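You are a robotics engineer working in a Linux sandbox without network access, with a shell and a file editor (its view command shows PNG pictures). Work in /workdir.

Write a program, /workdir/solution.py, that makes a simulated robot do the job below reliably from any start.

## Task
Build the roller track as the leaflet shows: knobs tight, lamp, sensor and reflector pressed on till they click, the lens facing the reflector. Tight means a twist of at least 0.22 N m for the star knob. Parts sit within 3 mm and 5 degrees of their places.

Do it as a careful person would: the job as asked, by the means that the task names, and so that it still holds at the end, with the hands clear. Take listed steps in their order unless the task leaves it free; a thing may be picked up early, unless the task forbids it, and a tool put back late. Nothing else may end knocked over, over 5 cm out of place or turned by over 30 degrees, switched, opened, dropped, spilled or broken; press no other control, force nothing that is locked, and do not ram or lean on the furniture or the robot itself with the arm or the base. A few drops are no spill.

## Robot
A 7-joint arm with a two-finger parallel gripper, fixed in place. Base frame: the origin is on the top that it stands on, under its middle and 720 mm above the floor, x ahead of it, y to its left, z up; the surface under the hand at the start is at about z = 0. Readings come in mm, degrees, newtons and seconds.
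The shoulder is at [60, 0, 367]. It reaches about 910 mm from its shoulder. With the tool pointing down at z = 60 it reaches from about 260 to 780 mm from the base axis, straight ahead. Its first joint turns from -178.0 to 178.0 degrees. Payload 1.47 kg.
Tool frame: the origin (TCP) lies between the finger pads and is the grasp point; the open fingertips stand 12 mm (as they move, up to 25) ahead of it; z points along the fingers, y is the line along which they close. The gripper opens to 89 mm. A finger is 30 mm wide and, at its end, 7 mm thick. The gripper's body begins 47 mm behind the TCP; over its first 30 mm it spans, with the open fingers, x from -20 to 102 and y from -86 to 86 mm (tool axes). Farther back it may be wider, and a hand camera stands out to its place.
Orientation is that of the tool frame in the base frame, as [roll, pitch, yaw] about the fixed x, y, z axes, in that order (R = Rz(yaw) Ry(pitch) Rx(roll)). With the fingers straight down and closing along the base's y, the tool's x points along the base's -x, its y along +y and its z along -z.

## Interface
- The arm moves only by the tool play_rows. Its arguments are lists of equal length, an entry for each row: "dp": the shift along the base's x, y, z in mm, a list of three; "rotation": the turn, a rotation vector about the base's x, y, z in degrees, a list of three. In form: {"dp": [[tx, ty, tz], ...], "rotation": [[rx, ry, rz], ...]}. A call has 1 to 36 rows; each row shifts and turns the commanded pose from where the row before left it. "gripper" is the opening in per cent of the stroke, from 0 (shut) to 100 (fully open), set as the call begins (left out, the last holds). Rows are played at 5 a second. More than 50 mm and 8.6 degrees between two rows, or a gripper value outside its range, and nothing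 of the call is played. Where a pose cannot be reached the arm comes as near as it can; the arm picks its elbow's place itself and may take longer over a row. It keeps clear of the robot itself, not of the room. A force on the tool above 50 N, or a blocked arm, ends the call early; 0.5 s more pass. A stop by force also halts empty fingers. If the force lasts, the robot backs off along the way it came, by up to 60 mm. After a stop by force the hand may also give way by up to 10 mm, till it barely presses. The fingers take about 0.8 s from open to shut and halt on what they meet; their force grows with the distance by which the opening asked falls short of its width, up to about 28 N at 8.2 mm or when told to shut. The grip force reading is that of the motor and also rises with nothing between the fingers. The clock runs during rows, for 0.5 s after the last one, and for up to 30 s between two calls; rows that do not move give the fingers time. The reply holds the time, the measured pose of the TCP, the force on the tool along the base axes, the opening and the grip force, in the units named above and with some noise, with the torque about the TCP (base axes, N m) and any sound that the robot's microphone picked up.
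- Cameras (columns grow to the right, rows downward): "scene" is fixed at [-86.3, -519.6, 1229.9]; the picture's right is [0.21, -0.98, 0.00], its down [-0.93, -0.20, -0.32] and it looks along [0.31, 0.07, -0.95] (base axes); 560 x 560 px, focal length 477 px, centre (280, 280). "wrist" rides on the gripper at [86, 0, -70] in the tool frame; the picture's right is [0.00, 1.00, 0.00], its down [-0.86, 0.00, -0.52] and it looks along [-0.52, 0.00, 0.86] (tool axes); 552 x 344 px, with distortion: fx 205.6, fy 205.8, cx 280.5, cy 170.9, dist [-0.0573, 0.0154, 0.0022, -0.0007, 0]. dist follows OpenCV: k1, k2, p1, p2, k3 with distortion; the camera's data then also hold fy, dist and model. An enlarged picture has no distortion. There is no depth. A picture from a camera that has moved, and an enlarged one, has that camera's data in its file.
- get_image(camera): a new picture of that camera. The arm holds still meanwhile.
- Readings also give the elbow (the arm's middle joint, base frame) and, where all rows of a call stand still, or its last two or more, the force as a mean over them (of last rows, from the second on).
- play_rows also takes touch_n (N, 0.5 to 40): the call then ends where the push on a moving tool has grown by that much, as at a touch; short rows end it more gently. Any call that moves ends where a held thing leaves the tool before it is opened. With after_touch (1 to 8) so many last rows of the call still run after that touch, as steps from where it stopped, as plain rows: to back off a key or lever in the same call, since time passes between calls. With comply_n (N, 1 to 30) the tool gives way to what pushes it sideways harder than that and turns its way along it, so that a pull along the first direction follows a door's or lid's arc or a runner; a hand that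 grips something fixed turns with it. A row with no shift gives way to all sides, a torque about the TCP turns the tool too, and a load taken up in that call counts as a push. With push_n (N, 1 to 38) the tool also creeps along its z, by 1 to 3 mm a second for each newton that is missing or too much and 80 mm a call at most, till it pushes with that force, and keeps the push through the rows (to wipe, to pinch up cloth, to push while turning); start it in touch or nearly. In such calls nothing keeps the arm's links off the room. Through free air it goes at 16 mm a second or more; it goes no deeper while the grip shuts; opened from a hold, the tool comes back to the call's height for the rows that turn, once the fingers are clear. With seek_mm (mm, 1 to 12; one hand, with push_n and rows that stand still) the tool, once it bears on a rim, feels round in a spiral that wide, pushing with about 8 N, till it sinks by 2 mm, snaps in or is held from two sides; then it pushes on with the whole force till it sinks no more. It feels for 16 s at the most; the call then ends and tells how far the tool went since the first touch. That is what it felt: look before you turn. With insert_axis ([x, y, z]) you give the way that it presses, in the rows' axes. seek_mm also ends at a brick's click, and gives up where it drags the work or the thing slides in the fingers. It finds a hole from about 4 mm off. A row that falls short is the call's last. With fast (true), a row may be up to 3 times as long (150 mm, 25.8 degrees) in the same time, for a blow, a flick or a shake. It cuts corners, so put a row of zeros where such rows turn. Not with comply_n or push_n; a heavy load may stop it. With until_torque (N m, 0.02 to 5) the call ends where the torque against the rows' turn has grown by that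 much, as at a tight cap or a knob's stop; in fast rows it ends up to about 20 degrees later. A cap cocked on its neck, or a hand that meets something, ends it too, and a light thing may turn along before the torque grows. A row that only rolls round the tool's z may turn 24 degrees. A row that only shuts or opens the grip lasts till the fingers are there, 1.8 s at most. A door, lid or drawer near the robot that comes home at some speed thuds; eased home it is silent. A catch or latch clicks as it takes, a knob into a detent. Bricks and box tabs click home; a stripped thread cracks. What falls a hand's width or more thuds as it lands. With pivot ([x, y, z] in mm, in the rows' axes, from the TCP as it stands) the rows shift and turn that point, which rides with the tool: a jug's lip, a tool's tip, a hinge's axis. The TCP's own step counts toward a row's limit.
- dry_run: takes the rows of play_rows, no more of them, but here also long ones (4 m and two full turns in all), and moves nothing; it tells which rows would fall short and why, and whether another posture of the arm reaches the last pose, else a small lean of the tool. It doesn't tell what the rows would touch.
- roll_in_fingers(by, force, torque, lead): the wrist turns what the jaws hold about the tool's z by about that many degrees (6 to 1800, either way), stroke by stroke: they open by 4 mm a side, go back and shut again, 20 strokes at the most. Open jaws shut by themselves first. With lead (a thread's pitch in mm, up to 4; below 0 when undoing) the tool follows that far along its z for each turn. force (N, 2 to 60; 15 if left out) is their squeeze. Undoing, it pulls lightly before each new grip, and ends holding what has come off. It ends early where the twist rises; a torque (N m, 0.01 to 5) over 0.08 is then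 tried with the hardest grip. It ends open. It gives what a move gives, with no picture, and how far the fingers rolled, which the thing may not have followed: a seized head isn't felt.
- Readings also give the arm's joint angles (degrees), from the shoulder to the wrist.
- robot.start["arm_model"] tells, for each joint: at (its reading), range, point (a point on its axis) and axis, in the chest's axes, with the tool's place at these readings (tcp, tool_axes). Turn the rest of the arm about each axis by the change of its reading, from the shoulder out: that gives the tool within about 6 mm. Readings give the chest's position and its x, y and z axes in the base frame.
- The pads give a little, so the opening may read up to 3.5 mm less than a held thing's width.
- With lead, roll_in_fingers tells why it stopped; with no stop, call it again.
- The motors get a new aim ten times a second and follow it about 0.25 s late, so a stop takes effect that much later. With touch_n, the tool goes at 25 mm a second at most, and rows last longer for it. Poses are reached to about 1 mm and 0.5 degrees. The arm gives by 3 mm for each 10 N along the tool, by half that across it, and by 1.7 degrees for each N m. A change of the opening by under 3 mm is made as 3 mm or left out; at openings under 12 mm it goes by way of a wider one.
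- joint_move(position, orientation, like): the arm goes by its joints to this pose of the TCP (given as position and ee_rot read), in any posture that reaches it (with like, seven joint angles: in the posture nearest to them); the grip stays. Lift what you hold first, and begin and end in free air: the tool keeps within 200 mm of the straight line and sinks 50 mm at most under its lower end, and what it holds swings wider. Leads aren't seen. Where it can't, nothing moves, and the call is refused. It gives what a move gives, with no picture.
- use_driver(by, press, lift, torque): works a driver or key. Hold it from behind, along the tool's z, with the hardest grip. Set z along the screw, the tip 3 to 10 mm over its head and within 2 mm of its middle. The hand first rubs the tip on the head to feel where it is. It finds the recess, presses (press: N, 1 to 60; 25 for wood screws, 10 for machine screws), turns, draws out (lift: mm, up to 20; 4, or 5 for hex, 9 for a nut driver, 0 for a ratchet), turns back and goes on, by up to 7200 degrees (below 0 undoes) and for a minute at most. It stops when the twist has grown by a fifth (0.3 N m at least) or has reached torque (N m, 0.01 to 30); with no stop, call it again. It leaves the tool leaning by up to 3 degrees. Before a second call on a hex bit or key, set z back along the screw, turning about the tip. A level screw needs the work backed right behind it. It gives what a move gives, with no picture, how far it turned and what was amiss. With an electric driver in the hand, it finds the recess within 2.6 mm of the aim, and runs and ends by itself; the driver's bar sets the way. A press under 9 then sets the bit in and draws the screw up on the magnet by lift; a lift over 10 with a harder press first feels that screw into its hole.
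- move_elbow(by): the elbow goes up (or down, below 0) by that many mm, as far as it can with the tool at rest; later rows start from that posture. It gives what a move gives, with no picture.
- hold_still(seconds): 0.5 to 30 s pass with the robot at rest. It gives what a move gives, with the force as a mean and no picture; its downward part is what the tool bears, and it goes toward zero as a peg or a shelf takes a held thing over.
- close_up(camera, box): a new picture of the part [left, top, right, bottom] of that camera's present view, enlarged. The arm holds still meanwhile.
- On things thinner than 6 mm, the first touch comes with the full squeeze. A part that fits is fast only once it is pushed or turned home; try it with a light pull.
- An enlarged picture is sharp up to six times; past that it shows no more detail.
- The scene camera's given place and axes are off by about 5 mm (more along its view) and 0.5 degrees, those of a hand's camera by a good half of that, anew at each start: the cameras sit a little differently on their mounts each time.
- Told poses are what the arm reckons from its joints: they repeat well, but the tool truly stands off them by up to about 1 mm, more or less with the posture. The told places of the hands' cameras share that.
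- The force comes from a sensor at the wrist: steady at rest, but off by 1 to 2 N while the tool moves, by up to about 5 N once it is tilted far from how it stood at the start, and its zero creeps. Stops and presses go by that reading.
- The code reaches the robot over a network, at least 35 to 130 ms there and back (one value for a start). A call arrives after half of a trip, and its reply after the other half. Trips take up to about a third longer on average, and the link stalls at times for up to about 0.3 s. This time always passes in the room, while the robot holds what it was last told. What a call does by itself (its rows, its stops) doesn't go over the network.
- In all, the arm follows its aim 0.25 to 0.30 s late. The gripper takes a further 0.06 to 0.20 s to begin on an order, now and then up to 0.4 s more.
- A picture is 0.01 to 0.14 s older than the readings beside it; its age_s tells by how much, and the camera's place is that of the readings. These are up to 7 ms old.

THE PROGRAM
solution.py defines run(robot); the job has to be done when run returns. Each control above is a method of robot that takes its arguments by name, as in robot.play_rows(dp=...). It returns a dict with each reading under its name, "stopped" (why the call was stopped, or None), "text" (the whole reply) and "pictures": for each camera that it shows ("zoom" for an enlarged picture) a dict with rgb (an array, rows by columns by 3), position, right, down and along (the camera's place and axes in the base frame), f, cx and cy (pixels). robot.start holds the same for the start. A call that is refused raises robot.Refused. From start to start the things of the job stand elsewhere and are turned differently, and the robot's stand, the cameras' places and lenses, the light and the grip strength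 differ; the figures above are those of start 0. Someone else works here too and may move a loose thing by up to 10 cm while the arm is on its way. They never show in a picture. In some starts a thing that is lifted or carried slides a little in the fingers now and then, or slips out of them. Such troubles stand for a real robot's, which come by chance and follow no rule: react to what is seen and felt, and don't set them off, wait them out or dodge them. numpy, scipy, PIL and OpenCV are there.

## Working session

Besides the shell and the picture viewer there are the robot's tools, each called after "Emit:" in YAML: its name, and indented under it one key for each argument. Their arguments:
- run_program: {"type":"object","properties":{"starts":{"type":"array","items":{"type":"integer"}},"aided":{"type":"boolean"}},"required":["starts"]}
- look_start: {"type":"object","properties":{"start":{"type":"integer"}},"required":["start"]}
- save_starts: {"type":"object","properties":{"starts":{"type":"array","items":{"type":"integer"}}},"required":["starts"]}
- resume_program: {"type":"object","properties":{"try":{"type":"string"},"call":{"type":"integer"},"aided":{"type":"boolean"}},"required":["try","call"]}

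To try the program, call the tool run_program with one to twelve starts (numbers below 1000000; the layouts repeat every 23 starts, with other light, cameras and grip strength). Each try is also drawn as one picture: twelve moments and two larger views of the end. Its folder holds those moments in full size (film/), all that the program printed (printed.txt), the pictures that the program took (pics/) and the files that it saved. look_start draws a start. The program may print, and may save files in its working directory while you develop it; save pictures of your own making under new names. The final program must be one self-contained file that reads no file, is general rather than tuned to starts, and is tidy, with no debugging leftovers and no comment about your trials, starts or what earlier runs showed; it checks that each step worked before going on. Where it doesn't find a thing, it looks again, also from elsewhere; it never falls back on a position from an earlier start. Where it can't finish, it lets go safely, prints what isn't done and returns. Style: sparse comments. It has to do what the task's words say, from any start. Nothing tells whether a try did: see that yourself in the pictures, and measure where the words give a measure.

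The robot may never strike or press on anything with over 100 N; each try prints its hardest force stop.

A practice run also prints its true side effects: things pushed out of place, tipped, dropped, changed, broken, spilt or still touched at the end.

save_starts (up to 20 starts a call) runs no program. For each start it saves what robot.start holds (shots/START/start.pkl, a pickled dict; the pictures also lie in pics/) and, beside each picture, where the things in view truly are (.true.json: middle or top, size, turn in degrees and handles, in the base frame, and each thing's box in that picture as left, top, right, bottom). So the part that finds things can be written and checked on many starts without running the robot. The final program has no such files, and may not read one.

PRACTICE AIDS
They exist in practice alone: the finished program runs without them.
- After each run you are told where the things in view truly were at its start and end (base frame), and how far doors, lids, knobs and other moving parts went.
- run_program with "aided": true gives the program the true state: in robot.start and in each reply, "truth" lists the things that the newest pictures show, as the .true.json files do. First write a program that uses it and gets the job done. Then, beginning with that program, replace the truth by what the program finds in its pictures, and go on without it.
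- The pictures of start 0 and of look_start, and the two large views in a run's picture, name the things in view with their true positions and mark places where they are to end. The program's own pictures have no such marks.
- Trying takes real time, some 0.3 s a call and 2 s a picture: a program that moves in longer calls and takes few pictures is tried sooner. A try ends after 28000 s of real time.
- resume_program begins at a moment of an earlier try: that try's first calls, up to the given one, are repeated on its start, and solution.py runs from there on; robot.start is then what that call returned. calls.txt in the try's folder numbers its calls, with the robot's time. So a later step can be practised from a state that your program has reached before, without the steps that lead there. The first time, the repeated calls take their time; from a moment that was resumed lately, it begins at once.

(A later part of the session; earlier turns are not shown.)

```bash
cd /workdir && cat src/c_view.py
```

```text
# ---------------------------------------------------------------- pictures and pose fitting

def ramp(x, zero, one):
    return np.clip((x - zero) / (one - zero), 0, 1)


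def grey(rg, bg):
    return ramp(bg - rg, 0.08, 0.16) * ramp(bg - rg, 0.52, 0.42) * ramp(np.abs(bg + rg), 0.22, 0.14)


# How well a colour suits each name, from its brightness and its red and blue against green, all relative to the table.
TONES = {
    "blue": lambda lum, rg, bg: ramp(bg, 0.22, 0.30) * ramp(rg, -0.16, -0.23),
    "yellow": lambda lum, rg, bg: ramp(bg, -0.26, -0.37) * ramp(rg, 0.28, 0.20) * ramp(rg, -0.12, -0.04),
    "orange": lambda lum, rg, bg: ramp(bg, -0.2, -0.33) * ramp(rg, 0.22, 0.32),
    "red": lambda lum, rg, bg: ramp(rg, 0.25, 0.42) * ramp(bg, -0.26, -0.14),
    "green": lambda lum, rg, bg: ramp(rg + bg, -0.22, -0.38) * ramp(rg, -0.14, -0.26),
    "black": lambda lum, rg, bg: np.maximum(grey(rg, bg) * ramp(lum, -0.05, -0.25),
                                            ramp(lum, -1.0, -1.3) * ramp(np.abs(rg) + np.abs(bg), 0.5, 0.35)),
    "cap": lambda lum, rg, bg: grey(rg, bg) * ramp(lum, 0.1, -0.15),
    "steel": lambda lum, rg, bg: grey(rg, bg) * ramp(lum, -0.5, -0.2),
    "white": lambda lum, rg, bg: grey(rg, bg) * ramp(lum, -0.6, -0.3),
    "wood": lambda lum, rg, bg: ramp(bg - rg, -0.11, -0.19) * ramp(bg - rg, -0.55, -0.45) * ramp(np.abs(bg + rg), 0.24, 0.17),
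    "table": lambda lum, rg, bg: ramp(np.abs(bg - rg + 0.02), 0.15, 0.10) * ramp(np.abs(bg + rg), 0.14, 0.09),
}


def lookup(image, pixels):
    p = np.clip(pixels, -1, 9999).astype("f4").reshape(len(pixels), -1, 2)
    values = cv2.remap(image, p[..., 0], p[..., 1], cv2.INTER_LINEAR, borderMode=cv2.BORDER_REPLICATE)
    return values.reshape(pixels.shape[:-1] + image.shape[2:])


def log_colour(rgb):
    """Brightness and two colour differences, all as logarithms."""
    return np.log(rgb + 10) @ np.array([[1 / 3, 1, 0], [1 / 3, -1, -1], [1 / 3, 0, 1]], "f4")


class View:
    """An undistorted picture with its camera; mount is the correction to the camera's told place."""

    def __init__(self, picture, mount=None, tool=None, width=None):
        self.rgb = picture["rgb"]
        self.smooth = cv2.GaussianBlur(self.rgb.astype("f4"), (0, 0), 0.8)
        self.f = picture["f"]
        self.middle = np.array([picture["cx"], picture["cy"]]) - 0.5
        self.size = np.array(self.rgb.shape[1::-1])
        u, _, vt = np.linalg.svd(np.array([picture[k] for k in ("right", "down", "along")], float).T)
        self.told = pose(picture["position"], u @ vt)
        self.mount = np.eye(4) if mount is None else mount
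        self.tool, self.width = tool, width
        self.table = np.zeros(3)
        self.tones = {}

    @property
    def T(self):
        return self.told @ self.mount

    @property
    def eye(self):
        return self.T[:3, 3]

    def project(self, points):
        c = put(inv(self.T), points)
        return self.middle + self.f * c[..., :2] / np.maximum(c[..., 2:], 1e-3)

    def rays(self, pixels):
        xy = (np.asarray(pixels, float) - self.middle) / self.f
        return np.concatenate([xy, np.ones_like(xy[..., :1])], -1) @ self.T[:3, :3].T

    def on_level(self, pixels, z):
        rays = self.rays(pixels)
        return self.eye + rays * ((z - self.eye[2]) / np.minimum(rays[..., 2:], -1e-3))

    def inside(self, pixels, margin=0):
        return np.all((pixels >= margin) & (pixels <= self.size - 1 - margin), -1)

    def shows(self, points, margin=0):
        return self.inside(self.project(points), margin) & (put(inv(self.T), points)[..., 2] > 25)

    def depth(self, rays, blockers):
        """The multiple of each ray at which it meets the hand or one of the blockers."""
        result = np.full(len(rays), np.inf)
        hand = [] if self.tool is None else [(finger_shape(self.width), self.tool)]
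        for shape, T in [*blockers, *hand]:
            result = np.minimum(result, shape.entry(put(inv(T), self.eye), rays @ T[:3, :3]))
        return result

    def hidden(self, points, blockers):
        rays = points - self.eye
        return self.depth(rays, blockers) < 1 - 1.5 / norm(rays)

    def clear_of(self, blockers):
        """A coarse picture that is 1 where neither the hand nor a blocker shows."""
        grid = np.dstack(np.meshgrid(*[np.arange(0, n + 5, 6) for n in self.size]))
        free = np.isinf(self.depth(self.rays(grid.reshape(-1, 2)), blockers)).reshape(grid.shape[:2])
        return cv2.erode(free.astype("f4"), np.ones((2, 2)))

    def tone(self, names, pixels):
        if names not in self.tones:
            colour = np.moveaxis(log_colour(self.smooth) - self.table.astype("f4"), -1, 0)
            self.tones[names] = np.max([TONES[name](*colour) for name in names.split()], 0)
        return lookup(self.tones[names], pixels)

    def sample(self, pixels):
        return log_colour(lookup(self.smooth, pixels))


class Edges:
    """For points on a shape's edges: the edges that a picture shows near them, as offsets along the normal."""

    def __init__(self, view, shape, T, reach, blockers=(), spacing=7, pick=None):
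        self.view = view
        eye = put(inv(T), view.eye)
        depth = max(norm(eye - shape.centre), 60)
        points, along, side, length, tone, contour = shape.outline(eye, spacing * depth / view.f)
        world = put(T, points)
        keep = view.shows(world, 3)
        if pick is not None:
            keep &= pick(points, tone, contour)
        keep[keep] = ~view.hidden(world[keep], blockers)
        self.count = int(keep.sum())
        if self.count < 6:
            self.count = 0
            return
        self.points, self.tone, self.contour, world = points[keep], tone[keep], contour[keep], world[keep]
        self.start = view.project(world)
        tangent = view.project(world + 0.1 * along[keep] @ T[:3, :3].T) - self.start
        self.weight = np.minimum(norm(tangent) * 10 * length[keep] / spacing, 1.5)
        tangent = unit(tangent)
        self.normal = tangent[:, ::-1] * [1, -1]
        outward = view.project(world + 0.1 * side[keep] @ T[:3, :3].T) - self.start
        self.normal *= np.where(np.sum(self.normal * outward, 1) < 0, -1, 1)[:, None]
        self.scale = view.f / put(inv(view.T), world)[:, 2]
        half = int(np.clip(reach * np.median(self.scale), 4, 70)) + 3
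        steps = np.arange(-half, half + 1.0)
        line = self.start[:, None] + steps[:, None] * self.normal[:, None]
        rgb = np.mean([lookup(view.smooth, line + k * tangent[:, None]) for k in (-2, 0, 2)], 0)
        profile = log_colour(rgb)
        change = norm(rgb[:, 2:] - rgb[:, :-2])
        before, here, after = change[:, :-2], change[:, 1:-1], change[:, 2:]
        contrast = norm((profile[:, 3:-1] - profile[:, 1:-3]) * [1, 1.5, 1.5])
        strength = contrast ** 2 / (contrast ** 2 + 0.07 ** 2) * ((here >= before) & (here > after))
        strength *= view.inside(line[:, 2:-2], 1) * self.likeness(profile)
        offset = steps[2:-2] + 0.5 * (before - after) / np.minimum(before - 2 * here + after, -1e-6)
        best = np.argsort(-strength, 1)[:, :6]
        self.strength = np.take_along_axis(strength, best, 1)
        self.offset = np.where(self.strength > 0, np.take_along_axis(offset, best, 1), 0)

    def likeness(self, profile):
        """On the contour and round a roller's cap, favours steps from the thing's own colour to another."""
        result = np.full((self.count, profile.shape[1] - 4), 0.6)
        for tone in set(self.tone) & set(TONES):
            rows = (self.tone == tone) & (self.contour | (tone == "cap"))
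            if not rows.any():
                continue
            own = np.pad(TONES[tone](*np.moveaxis(profile[rows] - self.view.table, -1, 0)), ((0, 0), (1, 1)), "edge")
            brighter = profile[rows, 4:, 0] - profile[rows, :-4, 0]
            if tone == "cap":
                result[rows] = 0.02 + 3 * own[:, :-6] * ramp(brighter, 0.03, 0.15)
            elif tone == "steel":  # its rim mirrors the surroundings
                span = int(5 * np.median(self.scale)) + 1
                inward = cv2.dilate(own, np.ones((1, span)), anchor=(span - 1, 0))
                result[rows] = 0.1 + 1.9 * inward[:, :-6] * (1 - 0.9 * own[:, 5:-1])
            else:
                step = own[:, :-6] * (1 - 0.75 * own[:, 6:])
                if tone == "black":  # it takes on the hue of bright things nearby
                    step = np.maximum(step, 0.7 * ramp(brighter, 0.2, 0.5) * ramp(profile[rows, :-4, 0] - self.view.table[0], -0.2, -0.5))
                result[rows] = 0.1 + 0.9 * step
        return result

    def moved(self, T):
        return np.sum((self.view.project(put(T, self.points)) - self.start) * self.normal, 1)

    def pull(self, T, blur):
        """How far each point is from its likeliest edge (px), and how sure that is."""
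        gap = self.offset - self.moved(T)[:, None]
        sigma = np.maximum(blur * self.scale, 0.9)
        odds = self.strength * np.exp(-0.5 * (gap / sigma[:, None]) ** 2)
        total = odds.sum(1)
        return (odds * gap).sum(1) / (total + 1e-9), total / (total + 0.15) * self.weight, sigma

    def support(self, T, within=0.5):
        gap = self.offset - self.moved(T)[:, None]
        slack = np.maximum(within * self.scale, 1.2)[:, None]
        mirrored = (2.5 * self.scale * (self.tone == "steel"))[:, None]
        near = (gap < slack) & (gap > -slack - mirrored) & (self.strength > 0.12)
        return np.sum(near.any(1) * self.weight), self.weight.sum()


def refine(edges_of, pose_of, x, spread, reach, rounds=3):
    """Fits the parameters x, each held to zero by its spread; pose_of(x) gives the pose and sets any camera correction."""
    x, spread = np.array(x, float), np.array(spread, float)
    free = np.flatnonzero(spread > 0)
    blurs = np.geomspace(reach / 2, 0.25, rounds * 4).reshape(rounds, 4)
    sets, H = [], np.diag(1 / spread[free] ** 2)
    for row in blurs:
        sets = [e for e in edges_of(pose_of(x), max(2.5 * row[0], 2)) if e.count]
        if not sets:
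            break
        for blur in row:
            T = pose_of(x)
            gap, sure, sigma = (np.concatenate(c) for c in zip(*[e.pull(T, blur) for e in sets]))
            base = np.concatenate([e.moved(T) for e in sets])
            J = np.empty((len(base), len(free)))
            for column, k in enumerate(free):
                T = pose_of(x + 0.01 * (np.arange(len(x)) == k))
                J[:, column] = (np.concatenate([e.moved(T) for e in sets]) - base) / 0.01
            weighted = J.T * (sure / sigma ** 2)
            H = weighted @ J + np.diag(1 / spread[free] ** 2)
            x[free] += np.linalg.solve(H, weighted @ gap - x[free] / spread[free] ** 2)
    T = pose_of(x)
    found, total = np.sum([e.support(T) for e in sets] + [(0, 1e-6)], 0)
    return x, found / total, total


def fit(views, shape, T, spread, reach, blockers=(), about=None, rounds=3):
    """Refines a pose. The spreads are along and about the axes of the pose 'about' (default: level, at the shape's middle)."""
    about = pose(put(T, shape.centre)) if about is None else about
    rest = inv(about) @ T

    def pose_of(x):
        return about @ twist(x) @ rest

    def edges_of(now, within):
        return [Edges(v, shape, now, within, blockers) for v in views]

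    x, quality, amount = refine(edges_of, pose_of, np.zeros(6), spread, reach, rounds)
    return pose_of(x), quality, amount


def agreement(views, shape, T, blockers=()):
    """How far the shape's visible pieces have their own colours in the pictures; small pieces count too."""
    grid = np.dstack(np.meshgrid(*[np.linspace(0, 1, 36)] * 2)).reshape(-1, 2)
    tones = np.array([s.tone for s in shape.solids], object)
    sums = {tone: np.array([0, 1e-6]) for tone in tones if tone}
    for view in views:
        pixels = view.project(put(T, shape.vertices))
        low, high = np.clip(pixels.min(0), 0, view.size - 1), np.clip(pixels.max(0), 0, view.size - 1)
        pixels = low + grid * (high - low)
        rays = view.rays(pixels)
        depths = np.array([s.entry(put(inv(T), view.eye), rays @ T[:3, :3]) for s in shape.solids])
        seen = depths.min(0) < view.depth(rays, blockers)
        for tone in sums:
            own = seen & (tones[depths.argmin(0)] == tone)
            if own.any():
                sums[tone] += np.array([view.tone(tone, pixels[own]).sum(), own.sum()]) * np.prod(high - low)
    hits, area = np.transpose(list(sums.values()))
    return np.average(hits / area, weights=area ** 0.35)
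```

```bash
cd /workdir && cat src/d_find.py
```

```text
# ---------------------------------------------------------------- finding things

class Chart:
    """A grid over the table, onto which pictures are laid as if all they show lay at one height."""

    def __init__(self, views, centre, half, cell, masks=()):
        self.views, self.cell = views, cell
        self.origin = np.array(centre[:2]) - half
        ticks = np.arange(0, 2 * half + cell / 2, cell)
        self.xy = np.dstack(np.meshgrid(ticks, ticks)) + self.origin
        self.clear = [view.clear_of(masks) for view in views]

    def at(self, grid, points):
        return lookup(grid.astype("f4"), (points[..., :2] - self.origin) / self.cell)

    def covered(self, bodies, heights, margin):
        """The cells within a margin of the bodies at any of the heights."""
        result = np.zeros(self.xy.shape[:2], bool)
        for bulk, T in bodies:
            near = norm(self.xy - put(T, bulk.centre)[:2]) < bulk.radius + margin
            for z in heights if near.any() else []:
                result[near] |= bulk.gap(put(inv(T), np.c_[self.xy[near], np.full(near.sum(), z)]), margin + 1) < margin
        return result

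    def layers(self, z):
        """For each view: the cells that it shows at a height, and their pixels."""
        points = np.dstack([self.xy, np.full(self.xy.shape[:2], z)])
        for view, clear in zip(self.views, self.clear):
            rows, columns = (np.flatnonzero(view.shows(points[::8, ::8], -40).any(k)) for k in (1, 0))
            if len(rows):
                part = np.s_[max(8 * rows[0] - 8, 0):8 * rows[-1] + 9, max(8 * columns[0] - 8, 0):8 * columns[-1] + 9]
                pixels = view.project(points[part])
                steep = ramp(norm(points[part] - view.eye), 2.2 * (view.eye[2] - z), 1.4 * (view.eye[2] - z))
                yield view, part, pixels, view.inside(pixels) * lookup(clear, pixels / 6) * steep

    def level(self, tones, z):
        """How much of the tones each cell shows, and by how many views. The blue frame hides what is behind it."""
        amount, seen = np.zeros((2, *self.xy.shape[:2]), "f4")
        for view, part, pixels, weight in self.layers(z):
            if tones != "blue":
                weight = weight * (1 - 0.9 * view.tone("blue", pixels))
            amount[part] += weight * view.tone(tones, pixels)
            seen[part] += weight
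        return amount / (seen + 0.02), seen

    def peaks(self, tones, z, inner, outer, yaws, count, allowed=True):
        """Level poses at which the inner rectangles show the tones and the outer ones don't, best first."""
        share, seen = self.level(tones, z)
        known = np.minimum(seen, 1)
        reach = int(norm(np.abs(np.reshape(inner + outer, (-1, 2, 2))).max(2)).max() / self.cell) + 1
        offsets = np.dstack(np.meshgrid(*[np.arange(-reach, reach + 1) * self.cell] * 2))
        best, best_yaw = np.zeros((2, *share.shape))
        for yaw in yaws:
            x, y = np.moveaxis(offsets @ turn(Z, yaw)[:2, :2], 2, 0)
            means = []
            for rectangles, doubt in ((inner, 0), (outer, 0.5)):
                kernel = np.any([(x >= a) & (x <= b) & (y >= c) & (y <= d) for a, b, c, d in rectangles], 0).astype("f4")
                total, weight = (cv2.filter2D(m, -1, kernel / kernel.sum(), borderType=cv2.BORDER_CONSTANT)
                                 for m in (share * known, known))
                means.append((total + doubt * 0.3 * (1 - weight)) / (weight + 0.3 * (1 - weight)))
            better = (means[0] - means[1] > best) & allowed
            best[better], best_yaw[better] = (means[0] - means[1])[better], yaw
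        found = []
        while len(found) < count and best.max() > 0.25:
            k = np.unravel_index(best.argmax(), best.shape)
            found.append((best[k], flat(*self.xy[k], 0, best_yaw[k])))
            local = (self.xy - self.xy[k]) @ turn(Z, best_yaw[k])[:2, :2]
            best[np.all(np.abs(local) < np.abs(inner).max(0)[1::2] * 1.5 + 6, 2)] = 0
        return found


def blob(length, width, gap=8, band=12):
    """A rectangle and a band round it."""
    a, b = length / 2, width / 2
    c, d = a + gap, b + gap
    return [(-a, a, -b, b)], [(-c, c, d, d + band), (-c, c, -d - band, -d), (c, c + band, -d, d), (-c - band, -c, -d, d)]


class Kind:
    """How a kind of part is found: its tones at a height, its size from above, the turns to try on a find
    and the score of a clear sight. Its rests tell which of its directions may point down, and how many regrips it is from upright then."""

    def __init__(self, count, tones, height, size, turns, clear, rests=()):
        self.count, self.tones, self.height, self.size, self.turns, self.clear = count, tones, height, size, turns, clear
        self.rests = [(-Z, 0), *rests]


SIDES = [(X, 1), (-X, 1), (Y, 1), (-Y, 1)]
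KINDS = {
    "guide rail": Kind(2, "yellow", 6, (284, 40), (0, 180), 0.8, [(unit((0, -6, -5)), 0.5), (-Y, 1), (unit((0, 3, 7)), 2)]),
    "end stop": Kind(1, "red", 25, (96, 22), (0,), 0.7, [(X, 1), (-X, 1), (Y, 2), (-Y, 2)]),
    "steel roller": Kind(5, "steel", 19, (108, 24), (0,), 0.35),
    "brake roller": Kind(1, "black", 19, (106, 26), (0,), 0.45),
    "signal lamp": Kind(1, "orange", 32, (24, 24), (0,), 0.6, SIDES),
    "light sensor": Kind(1, "green", 28, (20, 20), range(0, 360, 45), 0.55, SIDES + [(Z, 2)]),
    "reflector": Kind(1, "white red", 22, (20, 20), range(0, 360, 45), 0.5, SIDES + [(Z, 2)]),
    "star knob": Kind(4, "black", 28, (26, 26), (0, 30), 0.55, SIDES + [(Z, 2)]),
}


def resting(kind, down=-Z):
    """The pose in which a part lies at the origin with one of its directions down."""
    axis = np.cross(down, -Z)
    R = turn(unit(axis) if norm(axis) > 0.01 else X, angle(down, -Z))
    return pose(-R @ SHAPES[kind].centre * [1, 1, 0] - Z * (SHAPES[kind].vertices @ R[2]).min(), R)


class Thing:
    def __init__(self, kind, T, score=1.0):
        self.kind, self.T, self.score = kind, T, score
        self.shape, self.bulk = SHAPES[kind], BULKS[kind]
        self.fitted, self.sure = False, True
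        self.failed = []

    @property
    def centre(self):
        return put(self.T, self.shape.centre)

    @property
    def rest(self):
        return min(KINDS[self.kind].rests, key=lambda rest: self.T[2, :3] @ rest[0])


def shown(view, shape, T, blockers):
    """The share of a shape that a view shows."""
    points = put(T, shape.centre + 0.7 * (shape.vertices[::max(1, len(shape.vertices) // 24)] - shape.centre))
    within = points[view.shows(points, 8)]
    return (~view.hidden(within, blockers)).sum() / len(points) if len(within) else 0


def nearest_views(views, shape, T, blockers, count=4):
    """The views that show the most of a shape."""
    shares = [shown(view, shape, T, blockers) for view in views]
    worth = [share ** 2 * view.f / norm(view.eye - put(T, shape.centre)) * (share > 0.25) for view, share in zip(views, shares)]
    return [views[k] for k in np.argsort(worth)[::-1][:count] if worth[k] > 0]


def match(views, kind, guesses, blockers, reach=12):
    """The best fit of a part from the guessed poses. A roller may lie on the tray."""
    shape = SHAPES[kind]
    views = nearest_views(views, shape, guesses[0], blockers)
    raised = ("roller" in kind) * min(len(views) / 2, 1)
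    spread = [reach, reach, 4 * raised, 0, 10 * raised, 20 * (kind != "signal lamp")]
    best = Thing(kind, guesses[0], 0.0)
    for T in guesses if views else []:
        T, quality, _ = fit(views, shape, T, spread, reach, blockers, flat(*put(T, shape.centre), heading(T[:3, 0])))
        score = quality * np.sqrt(agreement(views, shape, T, blockers))
        if score > best.score:
            best = Thing(kind, T, score)
    return best


def find_parts(chart, ground, kind, blockers):
    """The parts of a kind that stand upright, clear of the blockers."""
    spec, count, found = KINDS[kind], KINDS[kind].count, []
    yaws = range(0, 180, 4 if spec.size[0] > 200 else 9) if spec.size[0] > spec.size[1] else [0]
    allowed = ground.holds(chart.xy) & ~chart.covered(blockers, [spec.height], 8)
    for contrast, T in chart.peaks(spec.tones, spec.height, *blob(*spec.size), yaws, count + 5, allowed):
        if sum(t.score > 0.75 * contrast for t in found) >= count:
            break
        thing = match(chart.views, kind, [T @ flat(0, 0, 18 * ("roller" in kind), yaw) for yaw in spec.turns], blockers)
        log(f"   cand {kind} {np.round(thing.centre)} {heading(thing.T[:3, 0]):.0f} contrast {contrast:.2f} score {thing.score:.2f}")
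        thing.score = np.sqrt(thing.score * contrast)
        if thing.score > 0.5 and all(norm(thing.centre - t.centre) > 20 for t in found):
            found.append(thing)
    return sorted(found, key=lambda t: -t.score)[:count]


@functools.lru_cache(maxsize=None)
def probes(kind):
    """Points about a part's middle, within its coloured pieces and round them, with the weights that they count by."""
    shape = SHAPES[kind]
    points = np.random.default_rng(0).uniform(shape.vertices.min(0) - 10, shape.vertices.max(0) + 10, (8000, 3))
    gap = Shape([s for s in shape.solids if s.tone in KINDS[kind].tones]).gap(points, 12)
    inner, outer = points[gap < 0][:110], points[(gap > 4) & (gap < 10)][:110]
    return np.vstack([inner, outer]) - shape.centre, np.repeat([1 / len(inner), -0.5 / len(outer)], [len(inner), len(outer)])


def settle(views, kind, T, blockers):
    """The part fitted freely from a guess. It has to lie on something, and if it stands on the table, it stands straight."""
    shape = SHAPES[kind]
    T, quality, _ = fit(views, shape, T, [8, 8, 8, 12, 12, 15], 8, blockers)
    lowest = put(T, shape.vertices)[:, 2].min()
    if "roller" in kind:
        T = unrolled(T, Z)
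    elif angle(T[:3, 2], Z) < 7 and lowest < 3:
        T = flat(*put(T, shape.centre)[:2], 0, heading(T[:3, 0])) @ resting(kind)
    gap = clearance(put(T, part_points(kind)), blockers, max(lowest, 0.1)) + min(lowest, 0)
    return Thing(kind, T, quality * np.sqrt(agreement(views, shape, T, blockers)) * (0.5 + 0.5 * ramp(abs(gap), 8, 3)))


def search(chart, kind, blockers, count, allowed=True):
    """Parts of a kind, however they lie, best first. Poses are shifted and turned till they fill
    the space in which the views agree on the part's colour, and then fitted to the edges."""
    spec, shape, cell = KINDS[kind], SHAPES[kind], chart.cell
    layers = [(z, *chart.level(spec.tones, z)) for z in np.arange(cell / 2, 125, cell)]
    space = np.array([share ** 2 * ramp(seen, 0, 1.6) * (allowed & ~chart.covered(blockers, [z], 2)) for z, share, seen in layers])
    origin = np.r_[chart.origin, cell / 2]
    points, weights = probes(kind)
    starts = np.array([turn(Z, yaw) @ resting(kind, down)[:3, :3] for down, _ in spec.rests for yaw in range(0, 360, 15)])
    dense, found = ndimage.gaussian_filter(space, 6 / cell), []
    while len(found) < count and dense.max() > 0.12:
        labels = ndimage.label(dense > 0.7 * dense.max())[0]
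        lump = labels == labels.flat[dense.argmax()]
        dense[ndimage.binary_dilation(lump, iterations=5)] = 0
        R, p = starts, np.tile(np.argwhere(lump).mean(0)[::-1] * cell + origin, (len(starts), 1))
        for step in np.geomspace(shape.radius / 3, 1.5, 16):
            moves = np.array([twist(step * v * [1, 1, 1, *[50 / shape.radius] * 3]) for v in np.r_[np.eye(7, 6), -np.eye(6)]])
            R, p = moves[:, None, :3, :3] @ R, p + moves[:, None, :3, 3]
            cells = (R @ points.T + (p - origin)[..., None]) / cell
            fill = ndimage.map_coordinates(space, np.moveaxis(cells, 2, 0)[::-1], order=1) @ weights
            R, p, fill = (a[fill.argmax(0), np.arange(len(starts))] for a in (R, p, fill))
        best = fill.reshape(-1, 6).argmax(1) + np.arange(0, len(fill), 6)
        guesses = [pose(p[k], R[k]) @ pose(-shape.centre) for k in best[np.argsort(-fill[best])] if fill[k] >= fill.max() - 0.2]
        views = nearest_views(chart.views, shape, guesses[0], blockers)
        things = [settle(views, kind, T, blockers) for T in guesses if views and fill.max() > 0.15]
        found.append(max(things, key=lambda t: t.score, default=Thing(kind, guesses[0], 0.0)))
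        found[-1].score *= ramp(fill.max(), 0.1, 0.4)
        log(f"   lump {kind} {found[-1].centre.round()} up {found[-1].T[2, :3].round(2)} fill {fill.max():.2f} score {found[-1].score:.2f} others {sorted({(round(float(t.score), 2), t.rest[1]) for t in things})[::-1][1:5]}")
    return sorted(found, key=lambda t: -t.score)


class Ground:
    """Where the table is, and what stands on it that the job has no name for."""

    def __init__(self, views, frame):
        self.chart = Chart(views, frame[:3, 3], 850, 5, [(STAND, np.eye(4))])
        self.unknown = self.chart.level("table", 0)[0] < 0.5
        wide = cv2.morphologyEx((~self.unknown).astype("u1"), cv2.MORPH_OPEN, np.ones((5, 5)))
        _, labels, stats, _ = cv2.connectedComponentsWithStats(wide | self.chart.covered([(FRAME_BULK, frame)], [TOP], 30))
        cells = np.argwhere(labels == 1 + stats[1:, 4].argmax())[:, ::-1]
        self.top = cv2.fillConvexPoly(np.zeros_like(wide), cv2.convexHull(cells), 1)
        self.clutter = np.zeros(wide.shape, "f4")

    def holds(self, points):
        return self.chart.at(cv2.erode(self.top, np.ones((5, 5))), points) > 0.5

    def explain(self, bodies):
        """Whatever else hides the table is taken to be the taller, the wider it is."""
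        self.unknown &= ~self.chart.covered(bodies, [2, 15, 30, TOP - 2], 14)
        unknown = cv2.morphologyEx(self.unknown.astype("u1"), cv2.MORPH_OPEN, np.ones((2, 2)))
        self.clutter = unknown * (30 + 2 * self.chart.cell * cv2.distanceTransform(unknown, cv2.DIST_L2, 3))


def table_colour(views, centre):
    """The prevailing colour round a place."""
    points = np.c_[np.dstack(np.meshgrid(*[np.arange(-280, 281, 12)] * 2)).reshape(-1, 2) + centre[:2], np.zeros(47 * 47)]
    colours = np.vstack([v.sample(v.project(points[v.shows(points)])) for v in views if v.shows(points).any()])
    colours = colours[colours[:, 1] > colours[:, 2] + 0.06]
    colour = np.median(colours, 0)
    for within in (0.1, 0.06, 0.06):
        colour = np.median(colours[norm(colours[:, 1:] - colour[1:]) < within], 0)
    return colour


def find_frame(views, centre):
    """The frame's pose, or None. Also corrects the hand camera's place, which all the views share."""
    chart = Chart(views, centre, 550, 5)
    inner = [(-200, 200, 62, 100), (-200, 200, -100, -62)]
    outer = [(-150, 150, -25, 25), (-200, 200, 125, 150), (-200, 200, -150, -125), (220, 245, -100, 100), (-245, -220, -100, 100)]
    for _, T in chart.peaks("blue", TOP - 4, inner, outer, range(0, 180, 3), 1):
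        views = nearest_views(views, FRAME, T, [], 10)
        T = calibrate(views, T @ pose((-12, 0, 0)), 26, lambda points, tone, contour: contour & (np.abs(points[:, 0]) < 160))[0]
        guesses = [T @ pose((12, 0, 0)) @ flat(0, 0, 0, yaw) @ pose((-12, 0, 0)) for yaw in (0, 180)]
        T = max((fit(views, FRAME, G, [10, 10, 0, 0, 0, 3], 14) for G in guesses), key=lambda r: r[1])[0]
        T, quality = calibrate(views, calibrate(views, T, 10)[0], 3)
        if quality > 0.5:
            return T
    return None


def calibrate(views, frame, reach, pick=None, blockers=()):
    def pose_of(x):
        views[0].mount[:] = twist(x[3:])
        return frame @ flat(x[0], x[1], 0, x[2])

    def edges_of(now, within):
        return [Edges(v, FRAME, now, within, blockers, 10, pick) for v in views]

    x, quality, _ = refine(edges_of, pose_of, np.r_[0, 0, 0, untwist(views[0].mount)], [9, 9, 2, 2, 2, 3, 0.3, 0.3, 0.3], reach)
    log("   calibrate", np.round(x, 2), round(quality, 2))
    return pose_of(x), quality


def find_fixtures(ground, frame):
    """Standing leaflets and the roller tray, as (bulk, pose)."""
    chart, found = ground.chart, []
    inner = [(-208, 208, 2, 26), (-208, -180, 0, 90), (180, 208, 0, 90)]
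    outer = [(-210, 210, -36, -6), (220, 260, -10, 60), (-260, -220, -10, 60)]
    inland = cv2.erode(ground.top, np.ones((15, 15))) > 0
    for contrast, T in chart.peaks("white", 0, inner, outer, range(0, 360, 5), 2, inland):
        T, quality, _ = fit(nearest_views(chart.views, LEAFLET, T, [], 6), LEAFLET, T, [12, 12, 0, 0, 0, 4], 20, about=T)
        log("   leaflet", np.round(T[:2, 3]), round(heading(T[:3, 0])), round(contrast, 2), round(quality, 2))
        if contrast > 0.55:
            found.append((LEAFLET_BULK, T))
    for contrast, T in chart.peaks("wood", 6, *blob(262, 184), range(0, 180, 5), 1, inland):
        T, quality, _ = fit(nearest_views(chart.views, TRAY, T, []), TRAY, T, [10, 10, 0, 0, 0, 4], 14, [(FRAME_BULK, frame)])
        log("   tray", np.round(T[:2, 3]), round(heading(T[:3, 0])), round(contrast, 2), round(quality, 2))
        if quality > 0.35:
            found.append((TRAY_BULK, T))
    return found
```

```bash
cd /workdir && cat src/f_plan.py
```

```text
# ---------------------------------------------------------------- planning

BACK_OFF = 75.0
REGRIP, DRAG, RIGHTING = 6.0, 7.0, 12.0  # the costs of setting a part down anew, of dragging it, and of each turn toward upright
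STEEPEST = 52.0


class Hold:
    """Where the pads take a part: a point, the line across (or the axis of a round piece), the width there,
    and how far the fingertips pass that point. A hold with a max_tilt is good for fitting the part."""

    def __init__(self, centre, line, width, bites, cost=0.0, max_tilt=-1, round_=False):
        self.centre, self.line, self.width = np.array(centre, float), line, width
        self.bites, self.cost, self.max_tilt, self.round = bites, cost, max_tilt, round_


ROLLER_HOLDS = [Hold((x, 0, 0), X, 30, (11, 8, 5.5), abs(x) / 10, 30 if abs(x) < 30 else -1, True)
                for x in (0, 15, -15, 32, -32, 47, -47)]
HOLDS = {
    "steel roller": ROLLER_HOLDS,
    "brake roller": ROLLER_HOLDS,
    "guide rail": [Hold((x, -20, 14), Y, 4, (5, 2, -1), abs(x) / 12, -1 if x else 0) for x in (0, 25, -25, 50, -50)]
    + [Hold((x, 12, 1.5), Z, 3, (8, 4), abs(x) / 12) for x in (0, 40, -40)],
    "star knob": [Hold((0, 0, 28), Z, 30, (6, 3, 0.5), 0, 24, True), Hold((0, 0, 24), Z, 30, (12, 6), 0.5, round_=True),
                  Hold((0, 0, 9), Z, 16, (6, 3), round_=True)],
    "end stop": [Hold((x, 0, 30), Y, 24, (12, 6, 0), abs(x) / 10, -1 if x else 0) for x in (0, 20, -20, 42, -42)]
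    + [Hold((x, 0, 22.5), Z, 45, (8, 4), 1) for x in (15, -15)],
    "reflector": [Hold((0, 0.1, 41), Y, 9, (12, 7, 3), 0, 0), Hold((0, 0, 36), X, 30, (12, 7, 3), 1),
                  Hold((0, 0, 40), Z, 26, (12, 7), 2.5, round_=True)],
    "light sensor": [Hold((0, 0, 38), X, 22, (13, 8, 3), 0, 0), Hold((0, 1.8, 33), Y, 35, (12, 7, 3), 1),
                     Hold((0, 0, 36), Z, 30, (12, 7), 2.5, round_=True)],
    "signal lamp": [Hold((0, 0, 28), Z, 30, (10, 7, 4), 0, 0, True)],
}
SYMMETRY = {"steel roller": 180, "brake roller": 180, "end stop": 180, "star knob": 15, "signal lamp": 15}


def crowding(gap):
    return 8 / gap - 1 if gap > 0.7 else np.inf


def tool_poses(kind, in_hand, place):
    """The tool's poses that put a held part at a place."""
    in_hand = unrolled(in_hand, -Z) if "roller" in kind else in_hand
    return [place @ flat(0, 0, 0, yaw) @ inv(in_hand) for yaw in range(0, 360, SYMMETRY.get(kind, 360))]


class Grasp:
    """The tool's pose and opening for taking a part, and the rest on which the part can then be set down."""

    def __init__(self, T, hold, opening, in_hand, direct, rest, lift, cost):
        self.T, self.hold, self.opening, self.in_hand = T, hold, opening, in_hand
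        self.direct, self.rest, self.lift, self.cost = direct, rest, lift, cost

    @property
    def above(self):
        return shifted(self.T, -BACK_OFF * self.T[:3, 2])


class World:
    """What is known of the table, and which moves it allows."""

    def __init__(self, kin, frame, ground, fixtures):
        self.kin, self.frame, self.ground = kin, frame, ground
        self.fixtures = [(STAND, np.eye(4))] + fixtures
        self.things = []

    @property
    def middle(self):
        return put(self.frame, (40, 0, 0))

    def bodies(self, *without):
        return [(FRAME_BULK, self.frame), *self.fixtures] + [(t.bulk, t.T) for t in self.things if t not in without]

    def loose(self, kind=None):
        return [t for t in self.things if not t.fitted and kind in (None, t.kind)]

    def in_frame(self, thing):
        return clearance(put(thing.T, part_points(thing.kind)), [(FRAME_SPACE, self.frame)], 1) < 0

    def missing(self, kind):
        return KINDS[kind].count - sum(t.kind == kind for t in self.things)

    def masks(self):
        return [body for body in self.fixtures if body[0] is not TRAY_BULK]

    def intrusion(self, points):
        """How deep the points reach into things that have no name."""
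        return max(0.0, (self.ground.chart.at(self.ground.clutter, points) - points[:, 2]).max())

    def posture(self, T, seed=None):
        q = self.kin.solve(T, seed) if self.kin.may_reach(T) else None
        if q is None:
            return None
        forearm = np.linspace(*self.kin.forward(q)[1][[3, 5]], 8)
        return q if clearance(forearm, self.fixtures[1:], 70) > 65 else None

    def viewpoints(self, point):
        """Tool poses from which the camera sees a point from three sides."""
        offset, bodies = point - self.kin.shoulder, self.bodies()
        for spin in (-115, 0, 115):
            for lean, distance in itertools.product((0, 18, -18, 34, 48), (140, 200)):
                T = self.kin.from_polar(heading(offset), norm(offset[:2]), point[2], 0, -lean, spin) @ pose((25, 0, -distance))
                if self.posture(T) is not None and clearance(put(T, hand_points(STROKE, False)), bodies, 20) >= 20:
                    yield T
                    break

    def stances(self, thing):
        """Rows of (cost, hold, tool axes, lean, slide along the pads, whether good for fitting, rest), cheapest first."""
        rows, axes, level = [], thing.T[:3, :3], thing.rest[1]
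        slides = (0, 7, -7, 12, -12) if level else (0, 7, -7) if thing.shape.radius < 40 else [0]
        for hold in HOLDS[thing.kind]:
            line, leans = axes @ hold.line, range(-36, 37, 6)
            if hold.round and abs(line[2]) > 0.7:
                across = [(axes @ turn(Z, a) @ Y, 0.06 * abs(wrap(a, 60)) * (thing.kind == "star knob")) for a in range(0, 360, 15)]
                leans = range(-18, 19, 6)
            elif hold.round:
                across = [(s * turn(line, a) @ unit(np.cross(line, Z)), abs(a) / 12) for a in range(-32, 33, 8) for s in (1, -1)]
                leans = [0]
            else:
                across = [(line, 0), (-line, 0)] * int(abs(line[2]) < 0.7)
            for (y, cost), tilt in itertools.product(across, range(-180, 180, 6)):
                z = unit(np.cross(y, np.cross(y, axes @ (Z + 0.001 * X))))
                R = np.c_[np.cross(y, z), y, z] @ turn(Y, tilt)
                slant = angle(R[:, 2], -Z + y[2] * y)
                if slant > STEEPEST:
                    continue
                rests = [rest for rest in KINDS[thing.kind].rests if angle(R[:, 2] @ axes, rest[0]) < STEEPEST]
                rest = min(rests + [(-axes[2], level + 0.01)], key=lambda rest: rest[1])
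                cost += hold.cost + slant / 10 + RIGHTING * rest[1] + 4 * abs(y @ axes @ rest[0]) * (level > 0)
                for lean, slide in itertools.product(leans, slides):
                    fits = abs(tilt) <= hold.max_tilt and not slide
                    extra = abs(lean) / 5 + (lean / 12) ** 2 + abs(slide) / 4 + REGRIP * (not fits)
                    rows.append((cost + extra, hold, R, lean, slide, fits, rest))
        return sorted(rows, key=lambda row: row[0])

    def grasp(self, thing, target=None, ignore=(), near=None, worst=30.0):
        """The best way to take a thing; direct if it can be fitted at the target in that grip."""
        bodies = [b for b in self.bodies(thing, *ignore) if norm(put(b[1], b[0].centre) - thing.centre) < b[0].radius + 380]
        best, seats = None, {}
        worst += RIGHTING * thing.rest[1]
        for cost, hold, R, lean, slide, fits, rest in self.stances(thing):
            if cost >= worst:
                break
            square, hand = pose(put(thing.T, hold.centre), R), hand_points(round(hold.width))
            if near is not None:
                cost += min(angle(R[:, 0], near[:3, 0]) / 100, 0.8)
            for bite in hold.bites:
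                offset = pose((slide, 0, bite - tip_depth(hold.width)))
                T, in_hand = square @ pose(R=turn(X, lean)) @ offset, inv(square @ offset) @ thing.T
                total = cost + (hold.bites[0] - bite) / 4 + 5 * sum(row_count(T, failed, 10) < 1.5 for failed in thing.failed)
                if total >= worst or not self.kin.may_reach(T):
                    continue
                shut = put(T, hand)
                if shut[:, 2].min() < 1.9 or total + crowding(clearance(shut[::5], bodies, 8)) >= worst:
                    continue
                drop = max(0, 1.9 - put(tool_poses(thing.kind, in_hand, resting(thing.kind, rest[0]))[0], hand)[:, 2].min())
                if drop > 6 or clearance(hand, [(thing.shape, in_hand)], 0) < -2.6:
                    continue
                total += drop / 2
                direct = fits and target is not None
                if direct:
                    key = id(hold), bite, *(in_hand[:3, :3] @ hold.line if hold.round else in_hand.ravel()).round(2)
                    if key not in seats:
                        seats[key] = self.seating(thing, in_hand, hold.width, target)[0]
                    direct, total = seats[key] < REGRIP, total + min(seats[key], REGRIP)
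                fit_cost, opening = self.entry(thing, T, hold.width, bodies, worst - total) if total < worst else (0, None)
                if opening is None:
                    continue
                q = self.posture(T)
                if q is None or self.posture(shifted(T, -BACK_OFF * T[:3, 2]), q) is None:
                    break
                lift_cost, lift = self.exit(thing, T, shut, q, bodies)
                total += fit_cost + lift_cost + max(0, abs(q[6]) - 130) / 30 + min(self.intrusion(shut), 80) / 10
                if total < worst:
                    worst, best = total, Grasp(T, hold, opening, in_hand, direct, rest, lift, total)
        return best

    def entry(self, thing, T, width, bodies, worst):
        """The cost and the opening with which the fingers get down round a thing."""
        best = worst, None
        shut = clearance(put(T, hand_points(round(width))), bodies, 8)
        for spare in (22, 32, 14, 9) if crowding(shut) < worst else ():
            opening = round(width + spare)
            points = swept(put(T, hand_points(opening)), -T[:3, 2], [0, 7, 16, 30, 50, BACK_OFF])
            own = clearance(points[points[:, 2] < 120], [(thing.bulk, thing.T)], 8)
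            cost = 0.5 * crowding(own + 1) + (spare != 22) * 0.1
            if cost < best[0]:
                cost += crowding(clearance(points, bodies, shut))
                best = min(best, (cost, opening), key=lambda pair: pair[0])
        return best

    def exit(self, thing, T, hand, q, bodies):
        """The cost and the direction of the first lift."""
        points = np.vstack([hand[::2], put(thing.T, part_points(thing.kind))])
        best = np.inf, None
        for direction in (Z, unit(Z - T[:3, 2]), -T[:3, 2]):
            gap = clearance(swept(points, direction, [12, 22, 34, 48, BACK_OFF]), bodies, 4)
            if gap > -1.5 and 1 - gap / 4 < best[0] - 0.1 and self.posture(shifted(T, BACK_OFF * direction), q) is not None:
                best = 1 - gap / 4, direction
        return best

    def fingertip(self, thing, shift):
        """The tool's pose with the shut fingertips on top of a thing, from which they can drag it by a shift, or None."""
        bodies, hand = self.bodies(thing), hand_points(0)
        spots = [(0, 12, 3), (0, 18, 3)] if thing.kind == "guide rail" else [(x, 0, thing.shape.vertices[:, 2].max()) for x in (0, 25, -25)]
        for lean, spot, yaw in itertools.product((0, 15, 30), put(thing.T, spots), (90, 270, 0, 180)):
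            R = turn(unit(np.cross(spot - self.kin.shoulder, Z)), lean) @ turn(Z, heading(thing.T[:3, 0]) + yaw) @ DOWN
            T = pose(spot, R) @ pose((0, 0, -tip_depth(0)))
            T = shifted(T, Z * (spot[2] - put(T, hand)[:, 2].min()))
            points = swept(swept(put(T, hand), shift, np.linspace(0, 1, 5)), Z, [0, 25, 50])
            if clearance(points, bodies, 4) > 3 and all(self.posture(shifted(T, s + h * Z)) is not None for s in (0, shift) for h in (0, 50)):
                return T
        return None

    def drag(self, thing, target, worst):
        """The tool's pose and the shift that best drag a long thing to where it is easier to grip, or None."""
        if thing.shape.radius < 40 or thing.T[2, 2] < 0.99 or worst < DRAG + 1:
            return None
        bodies, body, best = self.bodies(thing), put(thing.T, part_points(thing.kind)), None
        needed = clearance(body, bodies, 1) - 2
        along, square = heading(thing.T[:3, 0]), heading(self.frame[:3, 0])
        for yaw in [along, along + 180, *(square + np.arange(0, 360, 30))]:
            direction = turn(Z, yaw) @ X
            if thing.kind != "guide rail" and abs(wrap(yaw - along, 180)) > 20:
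                continue
            for distance in (25, 45, 70, 100):
                cost, moved = DRAG + distance / 40, Thing(thing.kind, shifted(thing.T, distance * direction))
                points = swept(body, direction, np.arange(5, distance + 6, 5))
                if cost >= worst or clearance(points, bodies, 1) < needed or not self.ground.holds(points).all():
                    break
                grasp = self.grasp(moved, target, [thing], worst=min(worst - cost, 18))
                T = grasp and self.fingertip(thing, distance * direction)
                if T is not None:
                    worst, best = cost + grasp.cost - 0.3, (T, distance * direction)
        return best

    def obstacle(self, thing, target, worst):
        """The loose neighbour whose removal would make a thing much easier to take, or None."""
        body = put(thing.T, part_points(thing.kind))
        gaps = {other: clearance(body, [(other.bulk, other.T)], 70) for other in self.loose() if other is not thing}
        for other in sorted(gaps, key=gaps.get)[:3] if worst > 20 else ():
            if gaps[other] < 70 and self.grasp(thing, target, [other], worst=min(worst - 14, 12)) and self.grasp(other, worst=14):
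                return other
        return None

    def seat_cost(self, thing, T, width):
        """How hard it is for the hand to come down to a pose and let go there, and the last joint's angle."""
        q = self.posture(T)
        if q is None or self.posture(shifted(T, 45 * Z), q) is None:
            return np.inf, 0
        points = swept(put(T, hand_points(round(width) + 10)), Z, [0, 12, 30])
        return crowding(1 + clearance(points, self.bodies(thing), 7)) / 3, q[6]

    def seating(self, thing, in_hand, width, target, near=None):
        """The cost and the tool's pose for fitting a held part at the target; the cost is infinite if it can't be."""
        if thing.kind == "star knob":
            T, span = self.stroke(thing, in_hand, target)
            return (240 / span - 1) / 2 if span else np.inf, T
        rows = []
        for T in tool_poses(thing.kind, in_hand, target):
            cost, roll = self.seat_cost(thing, T, width)
            rows.append((cost + max(0, abs(roll) - 110) / 30 + (0 if near is None else abs(roll - near) / 150), T))
        return min(rows, key=lambda row: row[0])

    def stroke(self, knob, in_hand, target):
        """The tool's pose at which the longest clockwise stroke on a knob begins, and that stroke's angle."""
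        poses = tool_poses(knob.kind, in_hand, target)[::-1]
        step = 360 // len(poses)
        free = [self.seat_cost(knob, T, 34)[0] < 2 for T in poses] * 2
        runs = [(free[k:k + len(poses)] + [False]).index(False) - 1 for k in range(len(poses))]
        first = int(np.argmax(runs))
        span = int(np.clip(runs[first] * step // 60 * 60, 0, 240))
        return poses[(first + (runs[first] - span // step) // 2) % len(poses)], span

    def parking(self, thing, in_hand, grasp):
        """The tool's pose that sets a held part down on the bare table, where it is easy to take, and the part's; or None."""
        chart, bodies = self.ground.chart, self.bodies(thing)
        free = (self.ground.clutter == 0) & (self.ground.top > 0) & ~chart.covered(bodies, [2, 15, 30, TOP - 2, 80], 4)
        free &= ~chart.covered([(FRAME_SPACE, self.frame)], [TOP + 2], 4)
        room = cv2.distanceTransform(free.astype("u1"), cv2.DIST_L2, 3) * chart.cell
        spots = chart.xy[::2, ::2][room[::2, ::2] > 30]
        radius = norm(spots - self.kin.shoulder[:2])
        lying = resting(thing.kind, grasp.rest[0])
        half = np.abs(put(lying, thing.shape.vertices)[:, :2]).max(0)
        spine = np.outer(np.linspace(-1, 1, 9), half - half.min())
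        rows = []
        for yaw in range(0, 360, 15):
            least = chart.at(room, spots[:, None] + spine @ turn(Z, yaw)[:2, :2].T).min(1) - half.min()
            cost = (np.clip(60 - least, 0, None) / 8 + (norm(spots - thing.centre[:2]) + norm(spots - self.frame[:2, 3])) / 300
                    + np.clip(np.abs(radius - 470) - 130, 0, None) / 15)
            rows += [(cost[k], flat(*spots[k], 0, yaw) @ lying) for k in np.argsort(cost)[:400:10] if least[k] > 12]
        best, tried = (np.inf, None), 0
        for cost, place in sorted(rows, key=lambda row: row[0]):
            if cost >= best[0] or tried > 40:
                break
            T = tool_poses(thing.kind, in_hand, place)[0]
            q = self.posture(T)
            if q is None or self.posture(shifted(T, BACK_OFF * Z), q) is None or self.posture(T @ pose((0, 0, -BACK_OFF)), q) is None:
                continue
            hand = put(T, hand_points(round(grasp.hold.width) + 20, False))
            points = np.vstack([swept(hand, Z, [0, 30, BACK_OFF]), swept(hand, -T[:3, 2], [30, BACK_OFF])])
            cost += 3 * crowding(clearance(points, bodies, 20) / 2.5) + abs(q[6]) / 150 + self.intrusion(hand) / 10
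            if cost < best[0] - 0.2:
                tried += 1
                cost += 20 * (self.grasp(Thing(thing.kind, place), ignore=[thing], worst=5) is None)
                best = min(best, (cost, (T, place)), key=lambda row: row[0])
        return best[1]

    def route(self, start, roll, goal, load, bodies):
        """The lowest clear path round the shoulder between two poses, for the load's points (tool frame), or None."""
        q = self.kin.solve(goal)
        if q is None:
            return None
        a, b = self.kin.polar(start, roll), self.kin.polar(goal, q[6])

        def margin(poses):
            points = np.vstack([put(T, load) for T in poses])
            return min(clearance(points, bodies, 16), points[:, 2].min(), 16 - self.intrusion(points) / 4)

        needed = min(margin([start]), margin([goal])) - 1.5
        for height, bulge in [(0, 0)] + list(itertools.product((120, 150, 190, 240, 300, 350, 410), (0, 1))):
            knots = [a, a.copy(), (a + b) / 2, b.copy(), b]
            for knot in knots[1:4]:
                knot[2] = max(knot[2], height)
            if bulge:
                knots[2][[1, 3, 4]] = 420, 0, 0
            line = [a]
            for u, v in zip(knots, knots[1:]):
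                count = np.abs((v - u) * [np.radians(max(u[1], v[1])), 1, 1, 3, 3, 2.5]).max() / 24
                line += list(np.linspace(u, v, int(np.ceil(count)) + 1)[1:])
            poses = [self.kin.from_polar(*x) for x in line[1:]] or [goal]
            if margin(poses) < needed:
                continue
            seed = q
            for T in poses[:0:-2]:
                seed = self.posture(T, seed * [1, 1, 0, 1, 1, 1, 1])
                if seed is None:
                    break
            else:
                return poses
        return None
```

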